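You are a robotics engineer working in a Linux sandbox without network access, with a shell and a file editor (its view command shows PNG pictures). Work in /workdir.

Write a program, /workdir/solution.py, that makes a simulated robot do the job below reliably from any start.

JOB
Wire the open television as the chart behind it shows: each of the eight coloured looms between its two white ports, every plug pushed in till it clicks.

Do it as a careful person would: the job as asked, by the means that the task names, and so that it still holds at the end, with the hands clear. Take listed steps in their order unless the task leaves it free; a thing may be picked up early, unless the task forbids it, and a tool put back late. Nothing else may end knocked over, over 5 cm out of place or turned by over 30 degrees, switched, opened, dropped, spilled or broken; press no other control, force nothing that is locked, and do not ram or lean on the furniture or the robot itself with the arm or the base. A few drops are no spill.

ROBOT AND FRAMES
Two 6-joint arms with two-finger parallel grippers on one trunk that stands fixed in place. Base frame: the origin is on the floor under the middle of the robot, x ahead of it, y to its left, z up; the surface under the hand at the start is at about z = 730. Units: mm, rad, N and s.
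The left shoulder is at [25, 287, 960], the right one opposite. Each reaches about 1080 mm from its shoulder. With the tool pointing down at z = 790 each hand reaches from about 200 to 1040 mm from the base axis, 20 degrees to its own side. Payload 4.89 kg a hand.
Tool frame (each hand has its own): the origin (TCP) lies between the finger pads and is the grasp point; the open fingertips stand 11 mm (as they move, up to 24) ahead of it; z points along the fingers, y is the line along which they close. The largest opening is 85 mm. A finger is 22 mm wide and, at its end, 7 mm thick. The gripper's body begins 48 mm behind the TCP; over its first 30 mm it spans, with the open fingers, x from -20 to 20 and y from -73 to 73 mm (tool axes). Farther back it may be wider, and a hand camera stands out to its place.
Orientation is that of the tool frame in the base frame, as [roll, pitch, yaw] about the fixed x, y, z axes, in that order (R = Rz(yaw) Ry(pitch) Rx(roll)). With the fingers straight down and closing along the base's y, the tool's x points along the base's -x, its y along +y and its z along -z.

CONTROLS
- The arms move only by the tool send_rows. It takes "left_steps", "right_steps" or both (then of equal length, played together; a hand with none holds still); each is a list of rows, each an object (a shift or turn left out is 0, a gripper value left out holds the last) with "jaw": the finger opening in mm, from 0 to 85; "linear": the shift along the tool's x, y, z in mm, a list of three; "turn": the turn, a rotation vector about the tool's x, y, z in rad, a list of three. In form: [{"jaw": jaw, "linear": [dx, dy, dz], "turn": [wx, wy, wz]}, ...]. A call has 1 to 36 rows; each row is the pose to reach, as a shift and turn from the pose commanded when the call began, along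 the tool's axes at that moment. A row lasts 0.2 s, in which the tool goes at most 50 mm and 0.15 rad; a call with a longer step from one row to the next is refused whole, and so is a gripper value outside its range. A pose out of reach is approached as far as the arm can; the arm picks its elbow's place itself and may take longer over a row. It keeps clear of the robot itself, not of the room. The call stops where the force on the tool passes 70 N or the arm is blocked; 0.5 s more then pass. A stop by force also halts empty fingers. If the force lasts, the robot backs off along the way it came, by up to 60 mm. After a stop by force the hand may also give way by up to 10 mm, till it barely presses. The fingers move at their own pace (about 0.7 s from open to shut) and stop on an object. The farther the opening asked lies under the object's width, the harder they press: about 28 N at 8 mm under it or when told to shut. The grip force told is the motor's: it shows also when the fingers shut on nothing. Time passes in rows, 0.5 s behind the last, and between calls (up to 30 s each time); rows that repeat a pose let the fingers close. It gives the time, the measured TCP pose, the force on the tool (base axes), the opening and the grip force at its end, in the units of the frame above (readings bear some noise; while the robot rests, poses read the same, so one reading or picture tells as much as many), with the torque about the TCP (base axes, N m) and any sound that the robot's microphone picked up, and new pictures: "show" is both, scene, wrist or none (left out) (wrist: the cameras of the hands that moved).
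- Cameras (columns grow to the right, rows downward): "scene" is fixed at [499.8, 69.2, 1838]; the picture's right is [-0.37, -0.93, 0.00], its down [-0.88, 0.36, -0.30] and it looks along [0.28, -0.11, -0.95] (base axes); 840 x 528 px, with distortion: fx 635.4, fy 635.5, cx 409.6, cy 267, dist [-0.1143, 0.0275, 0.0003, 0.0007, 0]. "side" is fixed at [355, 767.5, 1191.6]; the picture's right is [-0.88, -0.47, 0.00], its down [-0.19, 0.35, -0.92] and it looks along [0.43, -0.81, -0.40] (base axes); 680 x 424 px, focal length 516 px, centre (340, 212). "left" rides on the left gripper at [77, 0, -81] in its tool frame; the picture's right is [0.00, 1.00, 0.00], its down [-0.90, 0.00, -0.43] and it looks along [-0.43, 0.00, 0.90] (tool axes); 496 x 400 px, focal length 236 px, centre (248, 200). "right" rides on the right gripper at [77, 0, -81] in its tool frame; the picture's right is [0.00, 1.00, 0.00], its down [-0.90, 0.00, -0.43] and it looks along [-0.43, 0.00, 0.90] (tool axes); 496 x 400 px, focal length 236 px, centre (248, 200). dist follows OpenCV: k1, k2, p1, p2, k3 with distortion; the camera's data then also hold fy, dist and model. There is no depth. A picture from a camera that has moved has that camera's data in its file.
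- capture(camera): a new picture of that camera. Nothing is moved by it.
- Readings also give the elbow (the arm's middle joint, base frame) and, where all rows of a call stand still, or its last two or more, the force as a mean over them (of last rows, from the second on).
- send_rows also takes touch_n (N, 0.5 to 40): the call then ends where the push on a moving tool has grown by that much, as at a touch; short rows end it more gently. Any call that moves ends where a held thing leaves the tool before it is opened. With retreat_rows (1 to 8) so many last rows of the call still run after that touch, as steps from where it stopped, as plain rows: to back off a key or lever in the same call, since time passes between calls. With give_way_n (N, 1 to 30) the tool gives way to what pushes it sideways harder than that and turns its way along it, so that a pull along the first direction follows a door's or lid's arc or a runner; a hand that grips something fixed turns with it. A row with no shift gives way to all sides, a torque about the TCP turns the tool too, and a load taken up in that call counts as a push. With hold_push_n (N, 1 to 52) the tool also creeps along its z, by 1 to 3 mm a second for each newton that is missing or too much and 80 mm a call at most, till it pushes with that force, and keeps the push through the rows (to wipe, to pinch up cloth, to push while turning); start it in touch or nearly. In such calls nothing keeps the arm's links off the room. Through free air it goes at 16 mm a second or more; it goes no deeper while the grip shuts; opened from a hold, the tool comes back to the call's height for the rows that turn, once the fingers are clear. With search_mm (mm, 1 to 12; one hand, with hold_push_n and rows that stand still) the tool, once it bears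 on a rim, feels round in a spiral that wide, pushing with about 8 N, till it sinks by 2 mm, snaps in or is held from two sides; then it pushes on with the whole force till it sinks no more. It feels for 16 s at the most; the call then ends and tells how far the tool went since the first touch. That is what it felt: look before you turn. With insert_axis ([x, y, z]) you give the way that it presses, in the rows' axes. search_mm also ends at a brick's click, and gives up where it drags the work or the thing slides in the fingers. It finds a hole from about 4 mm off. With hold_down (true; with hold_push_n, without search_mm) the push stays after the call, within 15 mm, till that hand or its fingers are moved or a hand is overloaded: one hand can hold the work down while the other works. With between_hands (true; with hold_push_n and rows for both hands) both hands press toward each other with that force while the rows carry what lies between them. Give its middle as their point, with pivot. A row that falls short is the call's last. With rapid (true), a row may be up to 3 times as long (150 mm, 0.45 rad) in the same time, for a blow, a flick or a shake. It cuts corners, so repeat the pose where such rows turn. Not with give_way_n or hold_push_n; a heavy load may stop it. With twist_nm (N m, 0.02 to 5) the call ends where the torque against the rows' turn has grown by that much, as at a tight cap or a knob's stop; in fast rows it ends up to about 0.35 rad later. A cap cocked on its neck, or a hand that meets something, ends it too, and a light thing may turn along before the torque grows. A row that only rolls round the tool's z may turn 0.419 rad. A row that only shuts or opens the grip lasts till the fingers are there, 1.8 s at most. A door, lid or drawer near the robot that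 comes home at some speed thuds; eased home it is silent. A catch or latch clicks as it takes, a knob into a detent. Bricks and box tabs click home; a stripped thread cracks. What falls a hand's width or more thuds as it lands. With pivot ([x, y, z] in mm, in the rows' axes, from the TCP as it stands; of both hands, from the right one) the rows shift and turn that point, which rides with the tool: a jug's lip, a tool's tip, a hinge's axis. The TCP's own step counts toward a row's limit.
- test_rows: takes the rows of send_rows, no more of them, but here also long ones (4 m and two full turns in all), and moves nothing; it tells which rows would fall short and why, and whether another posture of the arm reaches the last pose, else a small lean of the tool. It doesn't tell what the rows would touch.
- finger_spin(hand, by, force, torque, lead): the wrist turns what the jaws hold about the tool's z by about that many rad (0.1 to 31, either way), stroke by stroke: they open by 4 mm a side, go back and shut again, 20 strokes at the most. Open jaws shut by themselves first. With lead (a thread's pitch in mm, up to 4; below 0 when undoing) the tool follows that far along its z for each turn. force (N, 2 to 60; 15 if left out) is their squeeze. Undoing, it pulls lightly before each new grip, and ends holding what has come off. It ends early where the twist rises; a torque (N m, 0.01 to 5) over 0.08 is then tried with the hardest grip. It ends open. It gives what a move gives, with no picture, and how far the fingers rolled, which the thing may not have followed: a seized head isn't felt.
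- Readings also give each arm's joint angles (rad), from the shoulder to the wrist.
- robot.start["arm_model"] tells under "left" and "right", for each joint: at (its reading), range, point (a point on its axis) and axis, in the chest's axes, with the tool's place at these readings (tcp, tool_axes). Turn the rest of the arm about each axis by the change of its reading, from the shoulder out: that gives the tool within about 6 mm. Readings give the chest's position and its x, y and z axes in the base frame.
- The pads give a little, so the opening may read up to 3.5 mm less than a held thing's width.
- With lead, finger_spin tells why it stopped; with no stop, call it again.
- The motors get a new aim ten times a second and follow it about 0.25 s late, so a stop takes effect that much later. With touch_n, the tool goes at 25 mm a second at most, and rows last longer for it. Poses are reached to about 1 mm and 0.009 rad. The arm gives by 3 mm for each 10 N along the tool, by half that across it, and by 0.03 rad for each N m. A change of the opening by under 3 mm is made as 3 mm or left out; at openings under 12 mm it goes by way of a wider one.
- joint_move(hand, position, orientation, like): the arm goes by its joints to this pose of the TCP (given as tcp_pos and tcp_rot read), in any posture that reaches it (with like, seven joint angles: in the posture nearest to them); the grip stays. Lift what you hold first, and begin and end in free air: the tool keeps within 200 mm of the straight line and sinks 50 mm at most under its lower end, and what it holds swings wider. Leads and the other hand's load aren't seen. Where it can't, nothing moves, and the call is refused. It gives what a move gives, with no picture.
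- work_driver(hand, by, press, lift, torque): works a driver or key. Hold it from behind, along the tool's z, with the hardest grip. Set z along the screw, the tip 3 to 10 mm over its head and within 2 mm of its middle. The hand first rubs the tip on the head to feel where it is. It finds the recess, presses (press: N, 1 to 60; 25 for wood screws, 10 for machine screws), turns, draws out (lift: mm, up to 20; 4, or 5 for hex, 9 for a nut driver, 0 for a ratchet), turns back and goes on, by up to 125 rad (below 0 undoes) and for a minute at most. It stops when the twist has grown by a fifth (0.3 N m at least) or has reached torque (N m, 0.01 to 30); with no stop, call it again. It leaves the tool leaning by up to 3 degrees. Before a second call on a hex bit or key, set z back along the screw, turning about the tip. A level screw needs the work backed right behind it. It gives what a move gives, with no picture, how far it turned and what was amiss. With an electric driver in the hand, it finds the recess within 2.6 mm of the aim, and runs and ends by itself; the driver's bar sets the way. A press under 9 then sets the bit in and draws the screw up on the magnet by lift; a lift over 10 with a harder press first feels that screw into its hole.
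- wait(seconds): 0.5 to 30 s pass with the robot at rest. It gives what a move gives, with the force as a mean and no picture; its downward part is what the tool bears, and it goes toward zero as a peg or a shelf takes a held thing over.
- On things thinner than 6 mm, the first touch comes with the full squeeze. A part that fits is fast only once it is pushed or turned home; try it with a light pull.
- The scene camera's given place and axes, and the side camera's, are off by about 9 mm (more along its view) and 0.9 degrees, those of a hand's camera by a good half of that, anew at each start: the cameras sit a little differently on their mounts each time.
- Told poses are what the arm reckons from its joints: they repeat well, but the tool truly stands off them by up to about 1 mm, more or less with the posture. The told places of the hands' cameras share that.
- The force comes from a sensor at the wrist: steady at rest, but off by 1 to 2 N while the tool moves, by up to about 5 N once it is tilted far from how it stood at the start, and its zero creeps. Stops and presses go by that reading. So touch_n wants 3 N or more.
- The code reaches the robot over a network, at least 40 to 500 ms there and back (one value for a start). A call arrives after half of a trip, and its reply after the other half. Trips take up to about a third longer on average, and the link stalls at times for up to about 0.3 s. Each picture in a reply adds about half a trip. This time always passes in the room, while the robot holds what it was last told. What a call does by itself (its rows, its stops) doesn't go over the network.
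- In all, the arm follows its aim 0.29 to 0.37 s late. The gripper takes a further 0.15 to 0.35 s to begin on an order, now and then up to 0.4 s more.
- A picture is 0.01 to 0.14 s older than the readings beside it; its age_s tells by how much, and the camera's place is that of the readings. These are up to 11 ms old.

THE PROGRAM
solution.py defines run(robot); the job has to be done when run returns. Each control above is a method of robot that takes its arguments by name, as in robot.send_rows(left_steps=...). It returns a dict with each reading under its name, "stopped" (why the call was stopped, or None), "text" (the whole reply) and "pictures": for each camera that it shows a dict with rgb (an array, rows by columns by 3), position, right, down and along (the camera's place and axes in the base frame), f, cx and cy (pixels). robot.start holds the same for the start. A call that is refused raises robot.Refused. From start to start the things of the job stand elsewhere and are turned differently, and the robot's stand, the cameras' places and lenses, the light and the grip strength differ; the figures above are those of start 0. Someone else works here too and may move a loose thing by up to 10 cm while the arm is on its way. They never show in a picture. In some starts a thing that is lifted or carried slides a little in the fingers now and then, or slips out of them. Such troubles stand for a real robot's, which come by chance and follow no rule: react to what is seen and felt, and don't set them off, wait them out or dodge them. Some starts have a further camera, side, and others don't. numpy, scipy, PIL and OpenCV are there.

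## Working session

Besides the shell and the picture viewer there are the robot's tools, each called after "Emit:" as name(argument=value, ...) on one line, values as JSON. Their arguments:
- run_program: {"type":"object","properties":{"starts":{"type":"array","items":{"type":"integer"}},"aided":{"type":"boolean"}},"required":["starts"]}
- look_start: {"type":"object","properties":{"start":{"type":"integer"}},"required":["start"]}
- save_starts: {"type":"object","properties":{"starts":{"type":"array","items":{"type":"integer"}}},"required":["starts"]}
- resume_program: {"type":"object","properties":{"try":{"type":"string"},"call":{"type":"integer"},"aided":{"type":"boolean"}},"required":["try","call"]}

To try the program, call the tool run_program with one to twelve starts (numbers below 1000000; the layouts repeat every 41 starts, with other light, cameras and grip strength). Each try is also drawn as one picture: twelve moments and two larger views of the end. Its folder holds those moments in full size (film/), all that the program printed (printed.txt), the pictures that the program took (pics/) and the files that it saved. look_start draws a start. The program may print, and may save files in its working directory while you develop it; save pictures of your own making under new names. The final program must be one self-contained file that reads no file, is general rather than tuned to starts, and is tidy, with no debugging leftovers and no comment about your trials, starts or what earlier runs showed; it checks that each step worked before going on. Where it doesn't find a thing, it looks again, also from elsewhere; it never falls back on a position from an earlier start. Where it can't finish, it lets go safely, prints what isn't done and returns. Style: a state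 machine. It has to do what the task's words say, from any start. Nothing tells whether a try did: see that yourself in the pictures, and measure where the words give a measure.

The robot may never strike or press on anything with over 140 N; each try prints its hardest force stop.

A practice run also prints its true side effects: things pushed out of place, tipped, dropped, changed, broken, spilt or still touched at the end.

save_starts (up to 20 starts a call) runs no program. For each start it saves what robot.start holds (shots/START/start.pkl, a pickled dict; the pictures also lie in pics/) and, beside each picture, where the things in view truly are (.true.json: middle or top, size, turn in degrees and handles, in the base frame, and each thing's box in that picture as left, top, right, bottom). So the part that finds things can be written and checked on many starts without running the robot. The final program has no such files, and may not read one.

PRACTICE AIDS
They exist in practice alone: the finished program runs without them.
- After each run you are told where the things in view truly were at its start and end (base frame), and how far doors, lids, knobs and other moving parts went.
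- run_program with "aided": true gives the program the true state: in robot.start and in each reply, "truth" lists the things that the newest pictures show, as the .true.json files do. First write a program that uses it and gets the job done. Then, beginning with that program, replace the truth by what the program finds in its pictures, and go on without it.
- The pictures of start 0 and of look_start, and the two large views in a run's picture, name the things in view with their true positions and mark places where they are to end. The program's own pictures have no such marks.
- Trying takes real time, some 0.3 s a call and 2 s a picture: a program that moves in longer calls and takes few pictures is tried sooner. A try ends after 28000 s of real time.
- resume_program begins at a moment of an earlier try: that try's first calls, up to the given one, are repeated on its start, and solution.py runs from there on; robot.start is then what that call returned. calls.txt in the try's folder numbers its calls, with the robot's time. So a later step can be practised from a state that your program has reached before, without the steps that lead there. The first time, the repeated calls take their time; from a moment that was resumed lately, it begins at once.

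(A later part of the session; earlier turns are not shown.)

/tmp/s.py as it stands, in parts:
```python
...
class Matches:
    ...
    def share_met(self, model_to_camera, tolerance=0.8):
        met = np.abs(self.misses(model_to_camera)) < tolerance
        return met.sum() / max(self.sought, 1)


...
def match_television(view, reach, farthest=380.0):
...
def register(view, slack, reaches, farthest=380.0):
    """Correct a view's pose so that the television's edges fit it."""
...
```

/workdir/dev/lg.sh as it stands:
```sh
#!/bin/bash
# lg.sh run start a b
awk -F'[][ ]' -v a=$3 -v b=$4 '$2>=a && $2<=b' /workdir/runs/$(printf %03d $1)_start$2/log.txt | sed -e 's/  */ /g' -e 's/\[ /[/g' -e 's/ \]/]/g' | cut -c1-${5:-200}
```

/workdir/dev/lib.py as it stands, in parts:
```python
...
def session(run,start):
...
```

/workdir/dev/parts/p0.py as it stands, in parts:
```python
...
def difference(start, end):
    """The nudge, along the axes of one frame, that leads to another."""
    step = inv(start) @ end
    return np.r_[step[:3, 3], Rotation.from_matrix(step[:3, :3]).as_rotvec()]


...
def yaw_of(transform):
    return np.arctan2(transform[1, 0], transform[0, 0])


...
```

```bash
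cd /workdir/dev; ./lg.sh 20 123 48 122 190 | grep -v "plugs\|SURVEY\|PLAN\|INSPECT\|RELEASE 0"; cat vz.py
```

```text
[50 101s] !! INJECTED DROP [-58. -132. 1072.] 0.0
[50 101s] !! 50:CARRY>RELEASE(green)
[51 103s] l 4 [-58.2 -132.3 1072.2] [-82.7 11.3 15.1] F [-0.6 0.5 -0.3] jaw 12.0 
[52 104s] l 2 [-69.1 -134.2 1115.8] [-82.7 11.3 15.1] F [-0.2 -0. -0.7] jaw 12.0 
[54 107s] view 20 l [-0. 0. 890.]
[56 112s] view 21 l [20. 410. 880.]
[58 114s] view 22 l [19. 290. 880.]
[61 123s] view 23 r [20. -400. 880.]
[63 126s] view 24 r [20. -290. 880.]
[63 126s] plan green l plug [-64.5 -1.7 765.][-6.1 0. 0.] tool[-186. 0. 0.] jaw26 b0.70 gc0.0 -> SPK L lay92 c0.4
[67 138s] view 25 l [-138. 6. 832.]
[69 140s] view 26 l [-45. -3. 821.]
[69 140s] measured ('[-63.2 -9.6 768.2][-7.1 -0.5 64.6]', 1.55, '')
[69 140s] plan green l plug [-63.2 -9.6 768.2][-7.1 -0.5 -0.] tool[-187. -0. 0.] jaw26 b0.23 gc5.0 -> SPK L lay92 c5.4
[69 140s] GRASP 0 
[70 146s] l 2 [-71.6 -8.7 827.5] [-187.1 -0.5 -0.1] F [-0. 0.1 -0.3] jaw 25.6 
[71 148s] l 3 touch6 [-72.1 -8.8 797.5] [-187.1 -0.5 -0.1] F [-0.3 0.8 -0.2] jaw 25.6 
[72 150s] l 2 touch4 [-71.9 -8.7 786.3] [-187.1 -0.5 -0.1] F [-0.1 -0.2 0.2] jaw 25.6 
[73 152s] l 4 [-71.9 -8.6 786.3] [-187. -0. 0.1] F [-0.3 -0. 0.3] jaw 10.0 
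[73 152s] !! 73:GRASP>TURN_OVER(green)
[73 152s] TURN_OVER 0 
[74 156s] l 14 touch8 [-27.8 -20.9 788.2] [-187.4 -0.1 54.4] F [2.3 -1.9 0.1] jaw 10.0 
[75 158s] l 4 [-27.8 -20.9 788.3] [-187.4 -0.1 54.4] F [2.4 -2.2 0.5] jaw 16.0 
[76 160s] l 3 [-23. 15.7 814.5] [-187.3 -0.1 54.4] F [2.5 -2.3 0.] jaw 16.0 
[79 167s] view 27 l [1. -0. 890.]
[79 167s] plan green l plug [-19.4 -24.1 765.][-14.5 -0. 0.] tool[-194. -0. 0.] jaw26 b0.70 gc0.0 -> SPK L lay92 c0.4
[82 175s] view 28 l [-92. -6. 832.]
[84 178s] view 29 l [-1. -28. 821.]
[84 178s] measured ('[-20.7 -24.3 767.6][-13.2 -1.9 76.]', 1.5, '')
[84 178s] plan green l plug [-20.7 -24.3 767.6][-13.2 -1.9 -0.] tool[-193. -2. 0.] jaw26 b0.08 gc5.0 -> SPK L lay92 c5.4
[84 178s] GRASP 0 
[85 183s] l 3 [-30. -22.8 826.7] [-193.4 -2.1 0.1] F [0.5 0. -0.1] jaw 26.0 
[86 185s] l 2 touch6 [-29.5 -22.4 796.6] [-193. -2. 0.1] F [-0.5 -0.1 0.4] jaw 26.0 
[87 187s] l 2 touch4 [-29.5 -22.4 786.1] [-193.4 -1.9 0.1] F [-0.2 0.2 0.8] jaw 26.0 
[88 189s] l 4 [-29.5 -22.4 786.1] [-193.4 -1.9 0.1] F [-0.3 0.3 0.6] jaw 10.0 
[88 189s] !! 88:GRASP>TURN_OVER(green)
[88 189s] TURN_OVER 0 
[89 192s] l 5 touch8 [-29.1 -22.5 786.6] [-193.4 0.1 -0.3] F [-1.1 0.2 2.5] jaw 10.0 
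[90 194s] l 4 [-29.1 -22.5 785.6] [-193.4 0.1 -0.3] F [-0.3 0.1 0.3] jaw 16.0 
[91 195s] l 3 [-29.2 -22.5 830.] [-193.4 0.1 -0.3] F [-0.1 0.1 -0.3] jaw 16.0 
[94 202s] view 30 l [-0. -0. 890.]
[94 202s] plan green r plug [-20. -24. 765.][-18.8 -0. 0.] tool[-19. 0. 0.] jaw26 b0.70 gc1.2 -> SPK L lay92 c1.6
[97 212s] view 31 r [53. -48. 835.]
[99 214s] view 32 r [-35. -18. 825.]
[99 214s] measured ('[-21.4 -23.8 767.6][-15.8 -0.3 82.9]', 1.36, '')
[99 214s] plan green r plug [-21.4 -23.8 767.6][-15.8 -0.3 -0.] tool[-16. 0. -0.] jaw26 b0.00 gc6.2 -> SPK L lay92 c6.6
[99 214s] GRASP 0 
[100 219s] r 2 [-29.9 -21.4 827.] [-15.9 0.5 0.1] F [-0. 0.3 -0.3] jaw 25.2 
[101 221s] r 2 touch6 [-29.5 -21.5 796.7] [-15.9 0.5 0.1] F [-0.4 0.3 0.4] jaw 25.2 
[102 223s] r 2 touch4 [-30.6 -21.7 786.2] [-15.9 -0.2 0.2] F [0. -0.1 0.4] jaw 25.2 
[103 225s] r 4 [-30.8 -21. 786.4] [-15.9 -0.2 0.2] F [0.2 0.1 0.4] jaw 10.0 
[103 225s] !! 103:GRASP>TURN_OVER(green)
[103 225s] TURN_OVER 0 
[104 229s] r 12 touch8 [-34.7 -60.8 787.8] [-14.9 -0. 54.2] F [1.1 -0.7 0.] jaw 10.0 
[105 231s] r 4 [-34.8 -60.8 787.8] [-14.9 -0. 54.1] F [0.9 -0.6 0.1] jaw 16.0 
[106 232s] r 3 [-44.2 -96.6 813.4] [-15. -0. 54.2] F [1.3 -1.3 -0.3] jaw 16.0 
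[108 235s] view 33 r [0. 0. 890.]
[108 235s] plan green l plug [-37. 4.1 765.][19.8 -0. -0.] tool[-160. -0. 0.] jaw26 b0.70 gc0.0 -> SPK L lay92 c0.4
[111 245s] view 34 l [-108. -23. 833.]
[113 247s] view 35 l [-19. 11. 821.]
[113 247s] measured ('[-37.5 4.2 767.2][16.5 0. 94.]', 1.51, '')
[113 247s] plan green l plug [-37.5 4.2 767.2][16.5 0. 0.] tool[-164. 0. 0.] jaw26 b0.00 gc5.0 -> SPK L lay92 c5.4
[113 247s] GRASP 0 
[114 253s] l 2 [-45.4 1.8 826.7] [-163.2 -0. 0.3] F [0.1 0.1 -0.9] jaw 26.0 
[115 255s] l 2 touch6 [-46. 1.3 796.3] [-163.2 -0. 0.3] F [0.1 0. 0.2] jaw 26.0 
[116 257s] l 2 touch4 [-45.6 2.3 785.9] [-163.8 0.1 -0.2] F [0. -0.2 0.4] jaw 26.0 
[117 259s] l 4 [-45.6 2.3 785.9] [-163.8 0.1 -0.2] F [-0.1 -0.2 -0.1] jaw 10.0 
[117 259s] !! 117:GRASP>TURN_OVER(green)
[117 259s] TURN_OVER 0 
[118 263s] l 12 touch8 [-28.8 29. 788.] [-163.8 -0.2 54.5] F [1.4 -2.3 -0.2] jaw 10.0 
[119 265s] l 4 [-28.7 29. 787.9] [-163.8 -0.2 54.6] F [1.7 -2.4 0.2] jaw 16.0 
[120 267s] l 3 [-37.8 64.2 815.1] [-163.8 -0.2 54.6] F [1.5 -2.2 -0.6] jaw 16.0 
[122 274s] view 36 l [0. -1. 889.]
[122 274s] plan green l plug [-16.6 9. 765.][8.2 -0. 0.] tool[-172. -0. 0.] jaw26 b0.70 gc0.0 -> SPK L lay92 c0.4
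# vz.py run st:n ... : zoom on the fingertips
import sys,glob,pickle
sys.path.insert(0,'/workdir/dev')
from u import *
run=int(sys.argv[1]); ims=[]
for a in sys.argv[2:]:
    st,a=a.split(':')
    f=glob.glob(f'/workdir/runs/{run:03d}_start{st}/v{int(a):03d}*.pkl')[0]; p=pickle.load(open(f,'rb'))
    ims.append(label(flip(up(np.uint8((p['rgb'][150:330,158:338]/255)**.75*255),2.2)),st+' '+f.split('/')[-1][:-4]))
save('vs',grid(ims,4))
```

```bash
cd /workdir/dev; cat vs.py; python vs.py 20 123 25 26 28 29 31 32 34 35
```

```text
# vs.py run start n1 n2 ... : contact sheet of views (flipped upright)
import sys,glob,pickle
sys.path.insert(0,'/workdir/dev')
from u import *
run,st=int(sys.argv[1]),sys.argv[2]; ims=[]
for a in sys.argv[3:]:
    if ':' in a: st,a=a.split(':')
    f=glob.glob(f'/workdir/runs/{run:03d}_start{st}/v{int(a):03d}*.pkl')[0]; p=pickle.load(open(f,'rb'))
    ims.append(label(flip(np.uint8((p['rgb']/255)**.75*255)),st+' '+f.split('/')[-1][:-4]))
save('vs',grid(ims,3 if len(ims)>4 else 2))
```

View /workdir/v/vs.png

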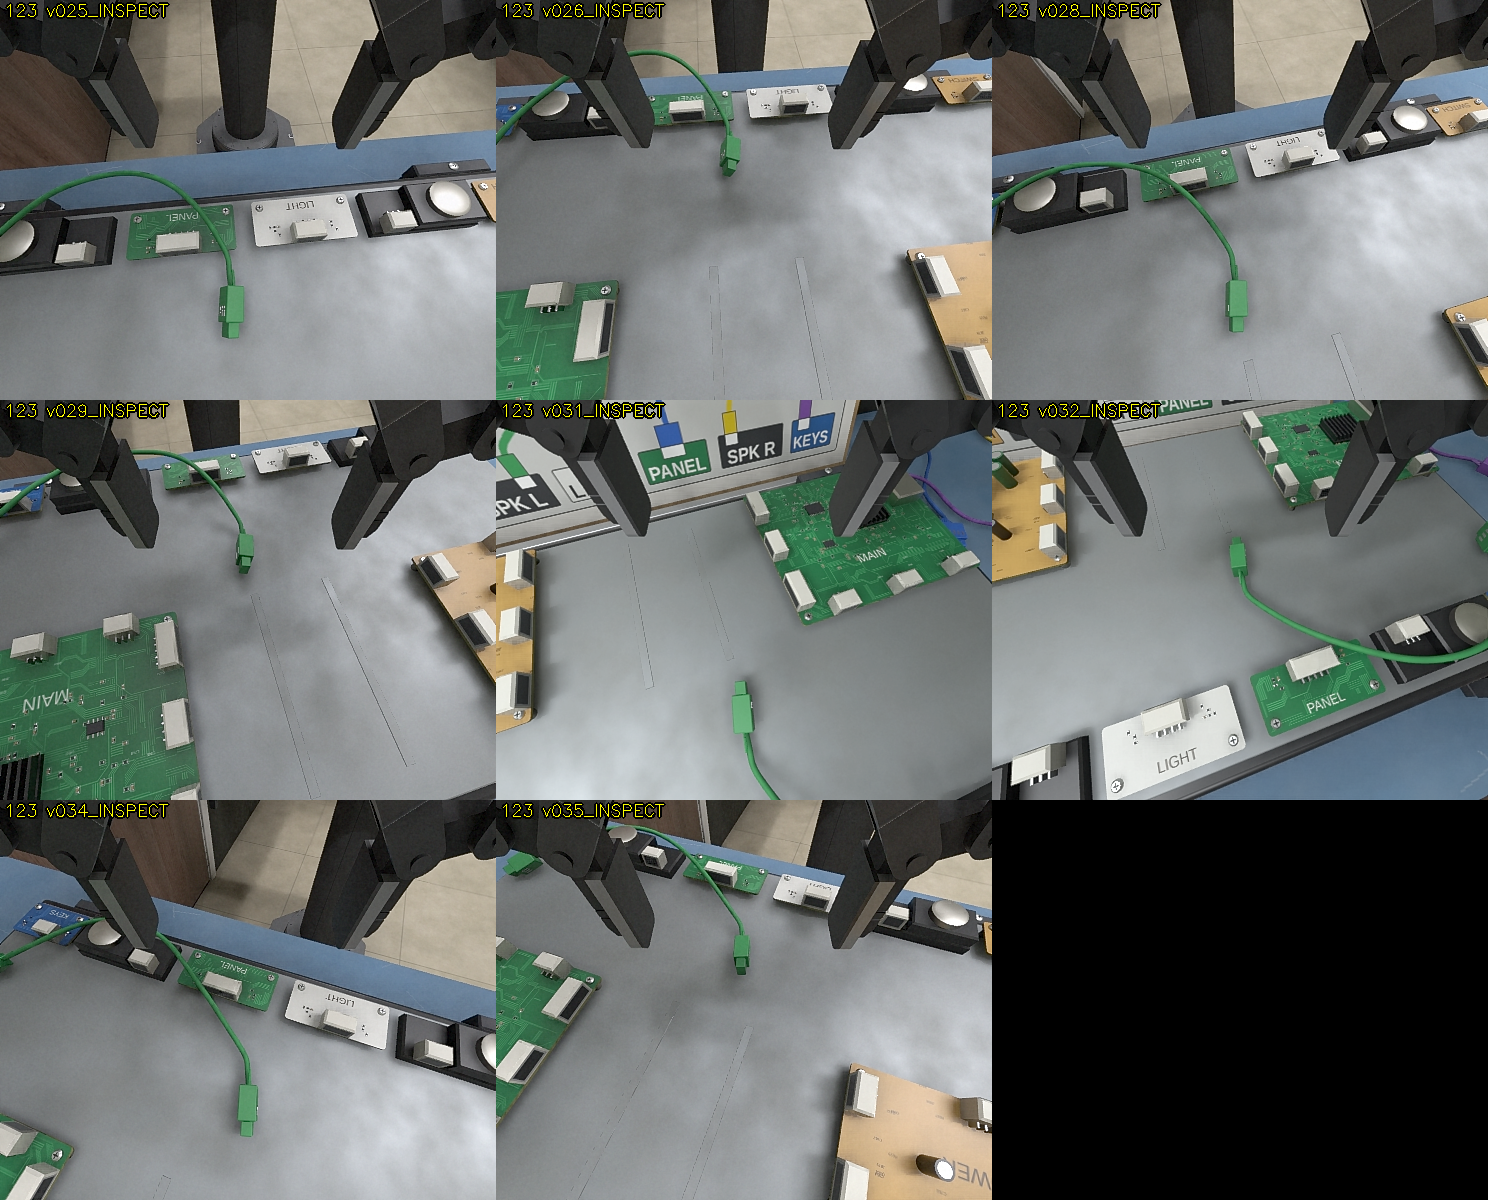

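```bash
cd /workdir/dev; f() { ./lg.sh 20 $1 $2 $3 170 | grep "measured\|!!\|l 4 \|r 4 \|touch8" | grep -v "jaw 16\|jaw 12.0" | sed -e 's/F \[[^]]*\]//' -e "s/, '')//" | cut -c1-120; }; echo 43; f 43 376 560; echo 56; f 56 345 530
```

```text
43
[382 909s] !! 382:INSERT>ALIGN(yellow)
[384 911s] !! 384:ALIGN>PUT_DOWN(yellow)
[385 915s] l 6 touch8 [-50. -139.9 802.4] [1. 8. -0.8]  jaw 12.8 the force on the tool changed by as much as was as
[386 917s] l 4 [-51.3 -140.1 802.4] [0.9 7.7 -0.4]  jaw 18.8 
[394 932s] measured None
[394 932s] !! 394:INSPECT>SURVEY(yellow)
[400 950s] measured ('[-45.7 -135.8 766.6][-87.9 -1.2 1.]', 0.92
[404 963s] r 4 [-45.8 -126.2 789.] [92.2 -1. 0.2]  jaw 25.6 
[405 965s] r 4 [-45.8 -126.2 788.7] [92.2 -1. 0.2]  jaw 32.0 
[406 966s] !! 406:GRASP>SURVEY(yellow)
[413 978s] measured ('[-45.6 -135.5 768.8][167.2 39.9 82.8]', 1.29
[417 991s] r 4 [-50.3 -134.4 788.9] [167.1 -39.4 -0.1]  jaw 10.0 
[417 991s] !! 417:GRASP>TURN_OVER(yellow)
[418 995s] r 14 touch8 [-44.5 -116. 809.7] [167.1 -16.1 32.8]  jaw 10.0 the force on the tool changed by as much as was 
[428 1018s] measured ('[-61.8 -125.6 767.7][163.5 12.2 90.4]', 1.4
[429 1024s] l 4 [-57.5 -127.1 828.6] [-196.8 -12.5 -0.]  jaw 26.0 
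[432 1030s] l 4 [-57.3 -126.6 787.9] [-196.3 -12.4 -0.1]  jaw 10.0 
[432 1030s] !! 432:GRASP>TURN_OVER(yellow)
[433 1033s] l 14 touch8 [-55.4 -116.6 809.3] [-187. -9.6 14.4]  jaw 10.0 the force on the tool changed by as much as was
[442 1048s] measured ('[-65.7 -129.1 769.8][165. 38.5 -77.2]', 1.43
[447 1067s] l 4 [-70.3 -128.2 790.5] [-194.8 -38.5 -0.1]  jaw 10.0 
[447 1067s] !! 447:GRASP>TURN_OVER(yellow)
[448 1069s] l 14 touch8 [-70.3 -127.9 798.1] [-194.8 -38.6 -0.1]  jaw 10.0 the force on the tool changed by as much as w
[457 1084s] measured ('[-66.6 -130. 772.5][169. 27.2 89.8]', 1.41
[461 1101s] l 4 [-67.5 -129.7 793.6] [-190.6 -27.4 0.1]  jaw 10.0 
[461 1101s] !! 461:GRASP>TURN_OVER(yellow)
[462 1106s] l 12 touch8 [-42.1 -94.9 787.9] [-190.5 0.1 54.1]  jaw 10.0 
[472 1127s] measured ('[-55.4 -122.5 769.3][178.4 18.3 -76.]', 1.42
[473 1134s] l 4 [-56. -123.4 829.5] [-181.5 -28.3 -0.1]  jaw 25.6 
[476 1139s] l 4 [-55.6 -123.2 790.1] [-181.5 -27.5 -0.1]  jaw 10.0 
[476 1139s] !! 476:GRASP>TURN_OVER(yellow)
[477 1142s] l 33 touch8 [-54.3 -123.1 805.5] [-181.6 -27.4 -0.1]  jaw 10.0 the force on the tool changed by as much as w
[487 1163s] measured ('[-57.4 -128.4 771.6][-169.2 28.6 -67.6]', 1.56
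[491 1178s] l 4 [-56.3 -128.9 796.6] [-79.2 0.3 0.4]  jaw 0.4 
[492 1180s] !! 492:CARRY>RELEASE(yellow)
[509 1210s] measured ('[-59.6 -114.7 770.2][133.4 24.8 -85.6]', 1.48
[514 1232s] r 4 [-59.9 -113.9 796.6] [-136.7 0.1 0.1]  jaw 0.0 
[516 1235s] !! 516:GRASP>SURVEY(yellow)
[522 1247s] measured ('[-63.3 -109.9 769.][127.6 19.1 90.2]', 1.45
[527 1269s] r 4 [-63.2 -110.6 793.1] [-142.3 -0.1 0.6]  jaw 25.2 
[528 1276s] !! 528:shift(yellow)
[529 1278s] r 4 [-18. -31.9 792.9] [-142.3 -0.1 0.4]  jaw 30.8 
[537 1295s] measured ('[-27.6 -42.7 768.][105.2 -0.3 58.8]', 1.66
[541 1307s] l 4 [-27.3 -43.9 791.3] [-75. 29.5 0.1]  jaw 10.0 
[541 1307s] !! 541:GRASP>TURN_OVER(yellow)
[542 1312s] l 12 touch8 [-2.6 -24.5 788.3] [-100. 16.8 58.2]  jaw 10.0 
[550 1326s] measured ('[19.9 -31.8 766.5][82.7 -0.8 5.]', 1.83
[554 1334s] l 4 [18.8 -41.4 785.8] [-97.3 -1. 0.3]  jaw 13.2 
56
[351 1015s] !! 351:INSERT>PUT_DOWN(yellow)
[352 1019s] r 4 touch8 [-45.6 -106.7 793.2] [-1. -7.6 -4.4]  jaw 13.1 the force on the tool changed by as much as was as
[353 1021s] r 4 [-45.7 -106.7 793.2] [-1. -7.7 -4.4]  jaw 18.7 
[360 1032s] !! 360:PLAN>SURVEY(yellow)
[372 1061s] measured ('[-34.5 -129.4 765.4][95.3 6.2 -87.1]', 1.54
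[376 1073s] r 4 [-33.7 -135.6 786.1] [-84.7 6.5 -0.1]  jaw 10.1 
[376 1073s] !! 376:GRASP>TURN_OVER(yellow)
[377 1079s] r 13 touch8 [-48.9 -59.4 788.2] [-84.8 0.1 54.4]  jaw 10.1 
[378 1082s] r 4 [-49. -59.4 788.3] [-84.8 0.2 54.4]  jaw 15.7 
[385 1095s] measured ('[6.2 -57. 767.4][117.5 10.2 62.7]', 1.61
[389 1109s] r 4 [-16.4 -56.9 787.4] [7.9 17.3 0.2]  jaw 5.9 
[390 1114s] !! 390:shift(yellow)
[391 1116s] r 4 [1.7 -26.9 788.6] [8. 17.3 0.2]  jaw 12.1 
[398 1129s] measured ('[-42.8 -49.3 766.1][56.6 4.9 88.1]', 1.48
[402 1143s] r 4 [-46.4 -54.3 789.4] [-123.2 5. -0.4]  jaw 10.1 
[402 1143s] !! 402:GRASP>TURN_OVER(yellow)
[403 1147s] r 12 touch8 [-19.7 -21.5 790.3] [-123.5 -0.3 53.8]  jaw 10.1 
[404 1150s] r 4 [-19.7 -21.6 790.3] [-123.5 -0.4 53.6]  jaw 15.7 
[411 1166s] measured ('[-1.4 -35.5 767.2][24.8 7.2 66.2]', 1.42
[416 1189s] !! 416:GRASP>SURVEY(yellow)
[422 1204s] measured ('[-9.4 -36.7 766.8][29.7 -2.5 61.7]', 1.43
[426 1217s] r 4 [-27. -45.9 787.2] [-150.3 -32.6 0.]  jaw 10.1 
[426 1217s] !! 426:GRASP>TURN_OVER(yellow)
[427 1222s] r 13 touch8 [-34.4 -31.2 794.1] [-125.5 -17.2 57.6]  jaw 10.1 the force on the tool changed by as much as wa
[428 1224s] r 4 [-34.3 -31.2 795.2] [-125.4 -17. 58.1]  jaw 15.7 
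[435 1242s] measured ('[-14.2 -40.6 767.][30.9 5.4 59.3]', 1.49
[436 1249s] r 4 [-19.9 -44.1 827.1] [-149. 5.5 0.4]  jaw 25.9 
[439 1255s] r 4 [-19.6 -44.8 786.8] [-149.5 5.4 -0.1]  jaw 10.1 
[439 1255s] !! 439:GRASP>TURN_OVER(yellow)
[440 1260s] r 12 touch8 [13.9 -7. 788.] [-149.6 -0. 54.7]  jaw 10.1 
[441 1262s] r 4 [13.8 -7.1 787.9] [-149.6 -0. 54.7]  jaw 15.7 
[448 1280s] measured ('[21.6 -26.8 768.9][11.7 12.4 54.5]', 1.44
[452 1297s] r 4 [17.2 -27.7 789.3] [11.7 -12.3 0.]  jaw 15.7 
[453 1299s] r 4 [17.2 -27.8 789.3] [11.7 -12.3 0.]  jaw 21.2 
[454 1300s] !! 454:GRASP>SURVEY(yellow)
[460 1309s] measured ('[22.8 -27.6 768.5][13. 13.1 52.5]', 1.5
[464 1324s] r 4 [22.7 -27.8 792.2] [103.4 -0.2 0.1]  jaw 25.2 
[465 1329s] !! 465:shift(yellow)
[466 1331s] r 4 [57.7 -28.1 790.6] [103.4 -0.2 0.2]  jaw 30.8 
[473 1343s] measured ('[50.7 -33.4 768.2][-0.2 10.7 57.5]', 1.43
[478 1362s] r 4 [38.7 -33.5 789.4] [179.4 -8. -0.3]  jaw 15.7 
[479 1364s] r 4 [38.6 -33.5 789.4] [179.4 -8. -0.3]  jaw 22.0 
[480 1365s] !! 480:GRASP>SURVEY(yellow)
[487 1378s] measured ('[50.2 -33.8 768.1][-1.4 9.8 55.3]', 1.48
[491 1396s] r 4 [34. -32.6 788.1] [178.7 -20. 0.]  jaw 15.7 
[492 1398s] r 4 [34. -32.5 788.1] [178.7 -20. 0.]  jaw 22.0 
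[493 1399s] !! 493:GRASP>SURVEY(yellow)
[500 1413s] measured ('[49.5 -33.2 767.6][-0.6 10. 54.5]', 1.47
[504 1427s] r 4 [44.4 -33.5 788.3] [-0.8 -10.5 0.3]  jaw 15.7 
[505 1429s] r 4 [44.4 -33.5 788.3] [-0.8 -10.5 0.3]  jaw 22.0 
[506 1430s] !! 506:GRASP>SURVEY(yellow)
[512 1440s] measured ('[49.2 -33.6 767.8][-1.4 9.5 54.1]', 1.51
[516 1453s] r 4 [40.1 -32.9 789.3] [-1.4 0.3 -0.]  jaw 15.7 
[517 1455s] r 4 [40.1 -32.9 789.3] [-1.4 0.3 -0.]  jaw 22.0 
[518 1456s] !! 518:GRASP>SURVEY(yellow)
[524 1466s] measured ('[49.1 -33.7 768.][-0.5 9.6 54.9]', 1.44
[528 1479s] r 4 [36.7 -33.5 788.4] [-0.6 9.5 0.1]  jaw 15.7 
[529 1481s] r 4 [36.7 -33.5 788.4] [-0.6 9.5 0.2]  jaw 21.2 
[530 1483s] !! 530:GRASP>SURVEY(yellow)
```

```bash
cd /workdir/dev; grep miss ../runs/020_start56/log.txt; ./lg.sh 20 56 296 353 200 | grep -v "plugs\|SURVEY\|PLAN\|INSPECT\|touch40\|touch20\|touch6\|touch4" | sed -e 's/the force on the tool changed.*/STOP/' | cut -c1-150; grep TRUE ../runs/020_start56/log.txt | grep measured | sed -e 's/.*TRUE//' | head -12 | tr '\n' ' '
```

```text
[26 50s]     miss 0.58
[50 114s]     miss 0.59
[297 815s] view 87 l [-84. 14. 818.]
[299 818s] view 88 l [-30. 96. 818.]
[299 818s] measured ('[-32.3 78.1 764.8][-88.5 -0.4 1.2]', 1.66, 'TRUE d[0.2 -0.1 0.2] yaw-88.0 tilt90')
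[299 818s] plan brown l plug [-32.3 78.1 764.8][-88.5 -0.4 0.] tool[-89. 0. 0.] jaw30 b0.39 gc0.8 -> POWER lay-89 c0.8
[299 818s] GRASP 7 
[300 822s] l 2 [-32.3 86.5 828.1] [-88.2 0.6 -0.1] F [-0.6 -0.2 -0.2] jaw 29.5 
[303 828s] l 4 [-32.4 86.7 788.4] [-88.3 0.6 -0.2] F [-0.7 -0.5 0.3] jaw 16.7 
[304 828s] view 89 l [-32. 87. 788.]
[304 828s] held 0.5 [0.01 -0.05 -0.1 -0.13 -0.15 -0.5] 0.52 TRUE d[0.2 -0.1 0.3] yaw-88.0 tilt90
[304 828s] held 3 [1.3 -0.1 -1.54 -0.55 -1.03 -0.3] 0.51 TRUE d[0.2 1.2 1.7] yaw-88.0 tilt90
[304 828s] CARRY 7 
[305 835s] l 23 touch9 [-16.5 150.1 811.4] [0.4 -0.1 0.1] F [-0.7 -0.6 0.4] jaw 17.3 
[305 835s] ALIGN 7 
[306 835s] view 90 l [-17. 150. 811.]
[306 835s] held 0.5 [0.06 -0.16 -0.11 -0.05 1.04 0.01] 0.42 TRUE d[0. 1. 0.5] yaw0.0 tilt89
[306 835s] held 3 [1.69 -0.19 -1.85 -0.26 1.51 -0.08] 0.39 TRUE d[-1.6 1. 2.2] yaw0.0 tilt89
[306 835s] register [-0.24 0.45 -0. -0.11 0.03 0.04] 26 1.0
[308 839s] l 2 [-13.7 149.2 796.9] [0.4 1.2 -0.1] F [-0.7 0.1 -0.7] jaw 17.3 
[308 839s] INSERT 7 
[309 844s] l 26 touch22 [-5.9 149.4 797.1] [0.3 0.4 0.1] F [-1.9 -0.8 0.1] jaw 17.3 snap STOP
[309 844s] RELEASE 8 
[310 847s] l 4 [-4.8 149.4 797.1] [0.8 0.9 0.3] F [-0.6 -0.1 0.1] jaw 22.9 
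[311 848s] l 3 [-5.9 149.4 841.7] [0.8 0.9 0.3] F [-0.6 -0.3 -0.3] jaw 22.9 
[314 857s] view 91 r [-0. 1. 889.]
[314 857s] plan yellow r plug [161.7 -440.6 735.][23.5 -0. 0.] tool[-155. -10. 12.] jaw20 b0.22 gc4.9 -> SPK R lay-148 c5.1
[316 864s] view 92 r [63. -382. 796.]
[318 867s] view 93 r [144. -429. 797.]
[318 867s] measured ('[160.6 -441.3 734.1][22. -0.1 6.3]', 1.59, '')
[318 867s] plan yellow r plug [160.6 -441.3 734.1][22. -0.1 0.] tool[-156. -10. 12.] jaw18 b0.10 gc13.4 -> SPK R lay-148 c13.5
[318 867s] GRASP 8 
[319 874s] r 2 [144.1 -434. 797.5] [-155.9 -9.6 11.8] F [0.1 -0.4 1.3] jaw 18.4 
[322 881s] r 4 [146.8 -442. 758.2] [-155.9 -9.8 11.3] F [0.4 -0.4 0.3] jaw 13.7 
[323 881s] view 94 r [147. -442. 758.]
[323 881s] held 0.5 [0.05 0.63 0.15 0.17 -0.19 0.68] 0.39 
[323 881s] held 3 [1.97 0.66 3.75 -1.47 -7.52 1.06] 0.49 
[323 881s] CARRY 8 
[324 885s] r 15 [68.7 -479.4 901.3] [-156.9 -1.6 18.6] F [1. -0.7 0.3] jaw 13.7 
[325 893s] r 36 [36.5 -59.8 981.7] [-7.2 -0.6 -3.1] F [0.4 -0.7 -0.1] jaw 13.1 
[326 896s] r 7 [58.2 -16.5 982.9] [31.4 1.1 -3.6] F [0. -1. 0.] jaw 13.1 
[327 907s] r 19 touch9 [-66.5 -96.2 812.3] [-0.6 -9.7 0.4] F [0. -1.3 0.7] jaw 13.1 
[327 907s] ALIGN 8 
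[328 907s] view 95 r [-67. -96. 812.]
[328 907s] held 0.5 [0.15 0.01 -0.02 -0.39 -0.22 0.02] 0.62 
[328 907s] held 3 [-0.62 0.12 -1.15 -3.95 2.73 0.46] 0.63 
[328 907s] register [0.89 0.02 -0.78 -0.08 -0.22 0.09] 60 0.85
[330 911s] r 2 [-68.7 -96.5 796.9] [-0.7 -10.1 -0.2] F [-0.1 -0.5 1.] jaw 13.1 
[330 911s] INSERT 8 
[331 916s] r 28 touch22 [-72.8 -95.4 799.8] [-0.6 -9.2 -0.3] F [1.1 -0.2 1.5] jaw 13.1 STOP
[332 933s] r 3 hold_22 searc2.5 [-76.1 -96.2 799.8] [-0.4 -7.8 1.3] F [7.7 -1.3 8.5] jaw 12.8 uch: [-3.2, -0.9, 0.5]
[335 938s] !! 335:INSERT>ALIGN(yellow)
[335 938s] ALIGN 8 
[336 938s] view 96 r [-66. -96. 812.]
[336 938s] held 0.5 [-0.93 -0.01 0.33 -0.4 0.25 -0.6] 0.43 
[336 938s] held 3 [-1.33 -0.17 0.17 -3.78 -1.95 -0.42] 0.63 
[336 938s] register [0.92 -0.05 -0.76 -0.03 -0.2 -0.01] 59 0.92
[338 942s] r 2 [-71. -94.4 796.4] [-0.7 -7.6 -4.1] F [0.8 -1.1 0.4] jaw 12.8 
[338 942s] INSERT 8 
[339 949s] r 29 touch26 [-81.9 -93.9 803.8] [-0.8 -6.4 -4.1] F [18.3 -1. 10.2] jaw 13.1 
[340 973s] r 3 hold_26 searc4 [-167.5 -93.8 826.9] [-0. -16.3 -7.7] F [0.6 -1.1 0.] jaw 12.8 ch: [-85.3, 0.1, 23.2]
[341 974s] r 1 [-167.5 -93.7 856.9] [-0. -16.3 -7.7] F [-0.8 -2. -0.3] jaw 12.8 
[342 979s] !! 342:INSERT>ALIGN(yellow)
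[342 979s] ALIGN 8 
[343 979s] view 97 r [-67. -95. 811.]
[343 979s] held 0.5 [0.16 0. -0.04 0.01 0.03 0.04] 0.03 
[343 979s] held 3 [0.54 0. -0.64 -0.01 3.57 0.] 0.02 
[343 979s] register [0.74 -0.16 -0.95 0.02 -0.17 0.02] 57 0.91
[345 983s] r 2 [-67.6 -94.3 796.6] [-0.8 -7.5 -4.2] F [1.5 -2.5 5.3] jaw 12.8 
[345 983s] INSERT 8 
[346 991s] r 36 touch34 [-83.6 -94.3 796.5] [-0.6 -6.4 -3.8] F [31. 1.5 -1.6] jaw 12.8 
[347 993s] r 1 touch34 [-83.6 -94.3 796.5] [-0.7 -6.7 -3.8] F [57. 3.4 -6.9] jaw 12.8 
[348 1010s] r 3 hold_34 searc4 [-81.7 -93. 795.2] [-2.1 -12. -7.8] F [7.4 3.5 0.3] jaw 13.1 ouch: [2.1, 1.2, -1.2]
[351 1015s] !! 351:INSERT>PUT_DOWN(yellow)
[351 1015s] PUT_DOWN 8 
[352 1019s] r 4 touch8 [-45.6 -106.7 793.2] [-1. -7.6 -4.4] F [1. -0.7 0.8] jaw 13.1 STOP
[352 1019s] RELEASE 8 
[353 1021s] r 4 [-45.7 -106.7 793.2] [-1. -7.7 -4.4] F [0.7 -0.8 0.1] jaw 18.7 
 d[0.1 0.1 0.8] yaw16.0 tilt90')  d[-0.8 -1.6  1.2] yaw238.0 tilt90')  d[-0.6 -0.1  0.2] yaw38.0 tilt90')  d[ 0.2 -0.1  0.2] yaw-88.0 tilt90')  d[-0.9 -1.1  0.4] yaw205.0 tilt89')  d[ 0.3 -0.4  0.1] yaw27.0 tilt90')  d[-1.  -0.1  1.2] yaw191.0 tilt81')  d[-0.2 -0.4  0. ] yaw15.0 tilt90')  d[ 0.6 -2.1  1.1] yaw133.0 tilt88')  d[ 0.3 -2.2  0.6] yaw35.0 tilt76')  d[ 0.9 -1.5  1.5] yaw75.0 tilt80')  d[ 0.4 -1.7  1.5] yaw91.0 tilt80') 
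```

```bash
cd /workdir/dev; grep -h miss ../runs/0{18,20}_*/log.txt | awk '{printf "%s ", $NF}'; echo; cat > calchk.py <<'E'
import sys; from lib import *
H,view=session(int(sys.argv[1]),int(sys.argv[2]))
for n in range(int(sys.argv[3]),int(sys.argv[3])+10):
    v=view(n); m=match_television(v,1.5); s0=m.share_met(inv(v.camera))
    m=register(v,[3]*3+[0.01]*3,(3,2,1.5,1.5)); print(n,v.hand.side,m.sought,round(s0,2),round(m.share_met(inv(v.camera)),2),(difference(np.eye(4),v.correction)*(1,1,1,57,57,57)).round(2))
for h in H.values(): print(h.base_to_tv[:3,3], np.degrees(yaw_of(h.base_to_tv)), h.mount[:3,3], h.gain)
E
python calchk.py 20 56 12; python calchk.py 20 52 2;  python vs.py 20 56 13 18 90 95
```

```text
0.84 0.81 0.74 0.82 0.82 0.81 0.83 0.8 0.85 0.8 0.75 0.8 0.82 0.82 0.83 0.71 0.79 0.79 0.77 0.82 0.58 0.59 0.83 0.8 0.84 
12 left 221 0.87 0.89 [-0.82  0.91 -0.05  0.11  0.21  0.02]
13 left 208 0.88 0.86 [ 0.    1.13 -0.02  0.29  0.03  0.04]
14 left 294 0.8 0.85 [ 0.2  -0.08 -0.09  0.08 -0.11 -0.02]
15 left 105 0.8 0.88 [-0.83 -0.61 -0.54 -0.2   0.17  0.13]
16 left 232 0.93 0.9 [-0.39  1.19  0.16  0.24  0.25  0.06]
17 right 214 0.7 0.79 [ 0.26  0.64 -1.05  0.32 -0.07 -0.03]
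18 right 192 0.55 0.73 [ 1.87 -1.52  1.51 -0.2  -0.53 -0.17]
19 right 275 0.5 0.59 [-0.04 -0.01 -0.31 -0.19  0.01 -0.09]
20 right 111 0.5 0.75 [-0.09  0.67 -0.91  0.14 -0.01 -0.08]
21 right 238 0.74 0.88 [-0.48 -1.5   1.09 -0.42  0.09 -0.15]
[-834.107  114.354   -0.   ] 0.04456172860435829 [ 79.028  -2.064 -81.526] [1.2   1.114 1.107]
[-834.107  114.354   -0.   ] 0.04456172860435829 [ 72.57    5.269 -84.   ] [0.809 0.776 0.787]
2 left 276 0.75 0.81 [-0.27  0.46 -0.51 -0.1   0.    0.13]
3 left 205 0.89 0.85 [ 0.13 -0.34  0.36 -0.18 -0.01  0.02]
4 left 285 0.78 0.88 [-0.2  -0.33 -0.33  0.03  0.2   0.03]
5 left 85 0.8 0.89 [ 0.84  0.2  -0.12  0.13 -0.27  0.2 ]
6 left 173 0.8 0.83 [ 0.49  0.46 -0.11  0.04 -0.2   0.13]
7 right 214 0.83 0.86 [ 0.32 -0.33 -0.43  0.07 -0.06 -0.01]
8 right 147 0.79 0.82 [ 0.89  0.58  0.33  0.18 -0.2   0.12]
9 right 236 0.83 0.87 [ 0.04  0.62 -0.02  0.07  0.06  0.03]
10 right 107 0.69 0.78 [-0.81 -0.33 -0.38 -0.    0.19  0.04]
11 right 198 0.81 0.84 [-0.7  -0.81  1.33 -0.34  0.02 -0.07]
[-832.506  168.6      0.001] -0.2187093529676586 [ 72.157   6.752 -70.518] [1.023 1.03  1.06 ]
[-832.506  168.6      0.001] -0.2187093529676586 [ 71.751  -3.328 -85.259] [0.908 0.849 0.817]
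```

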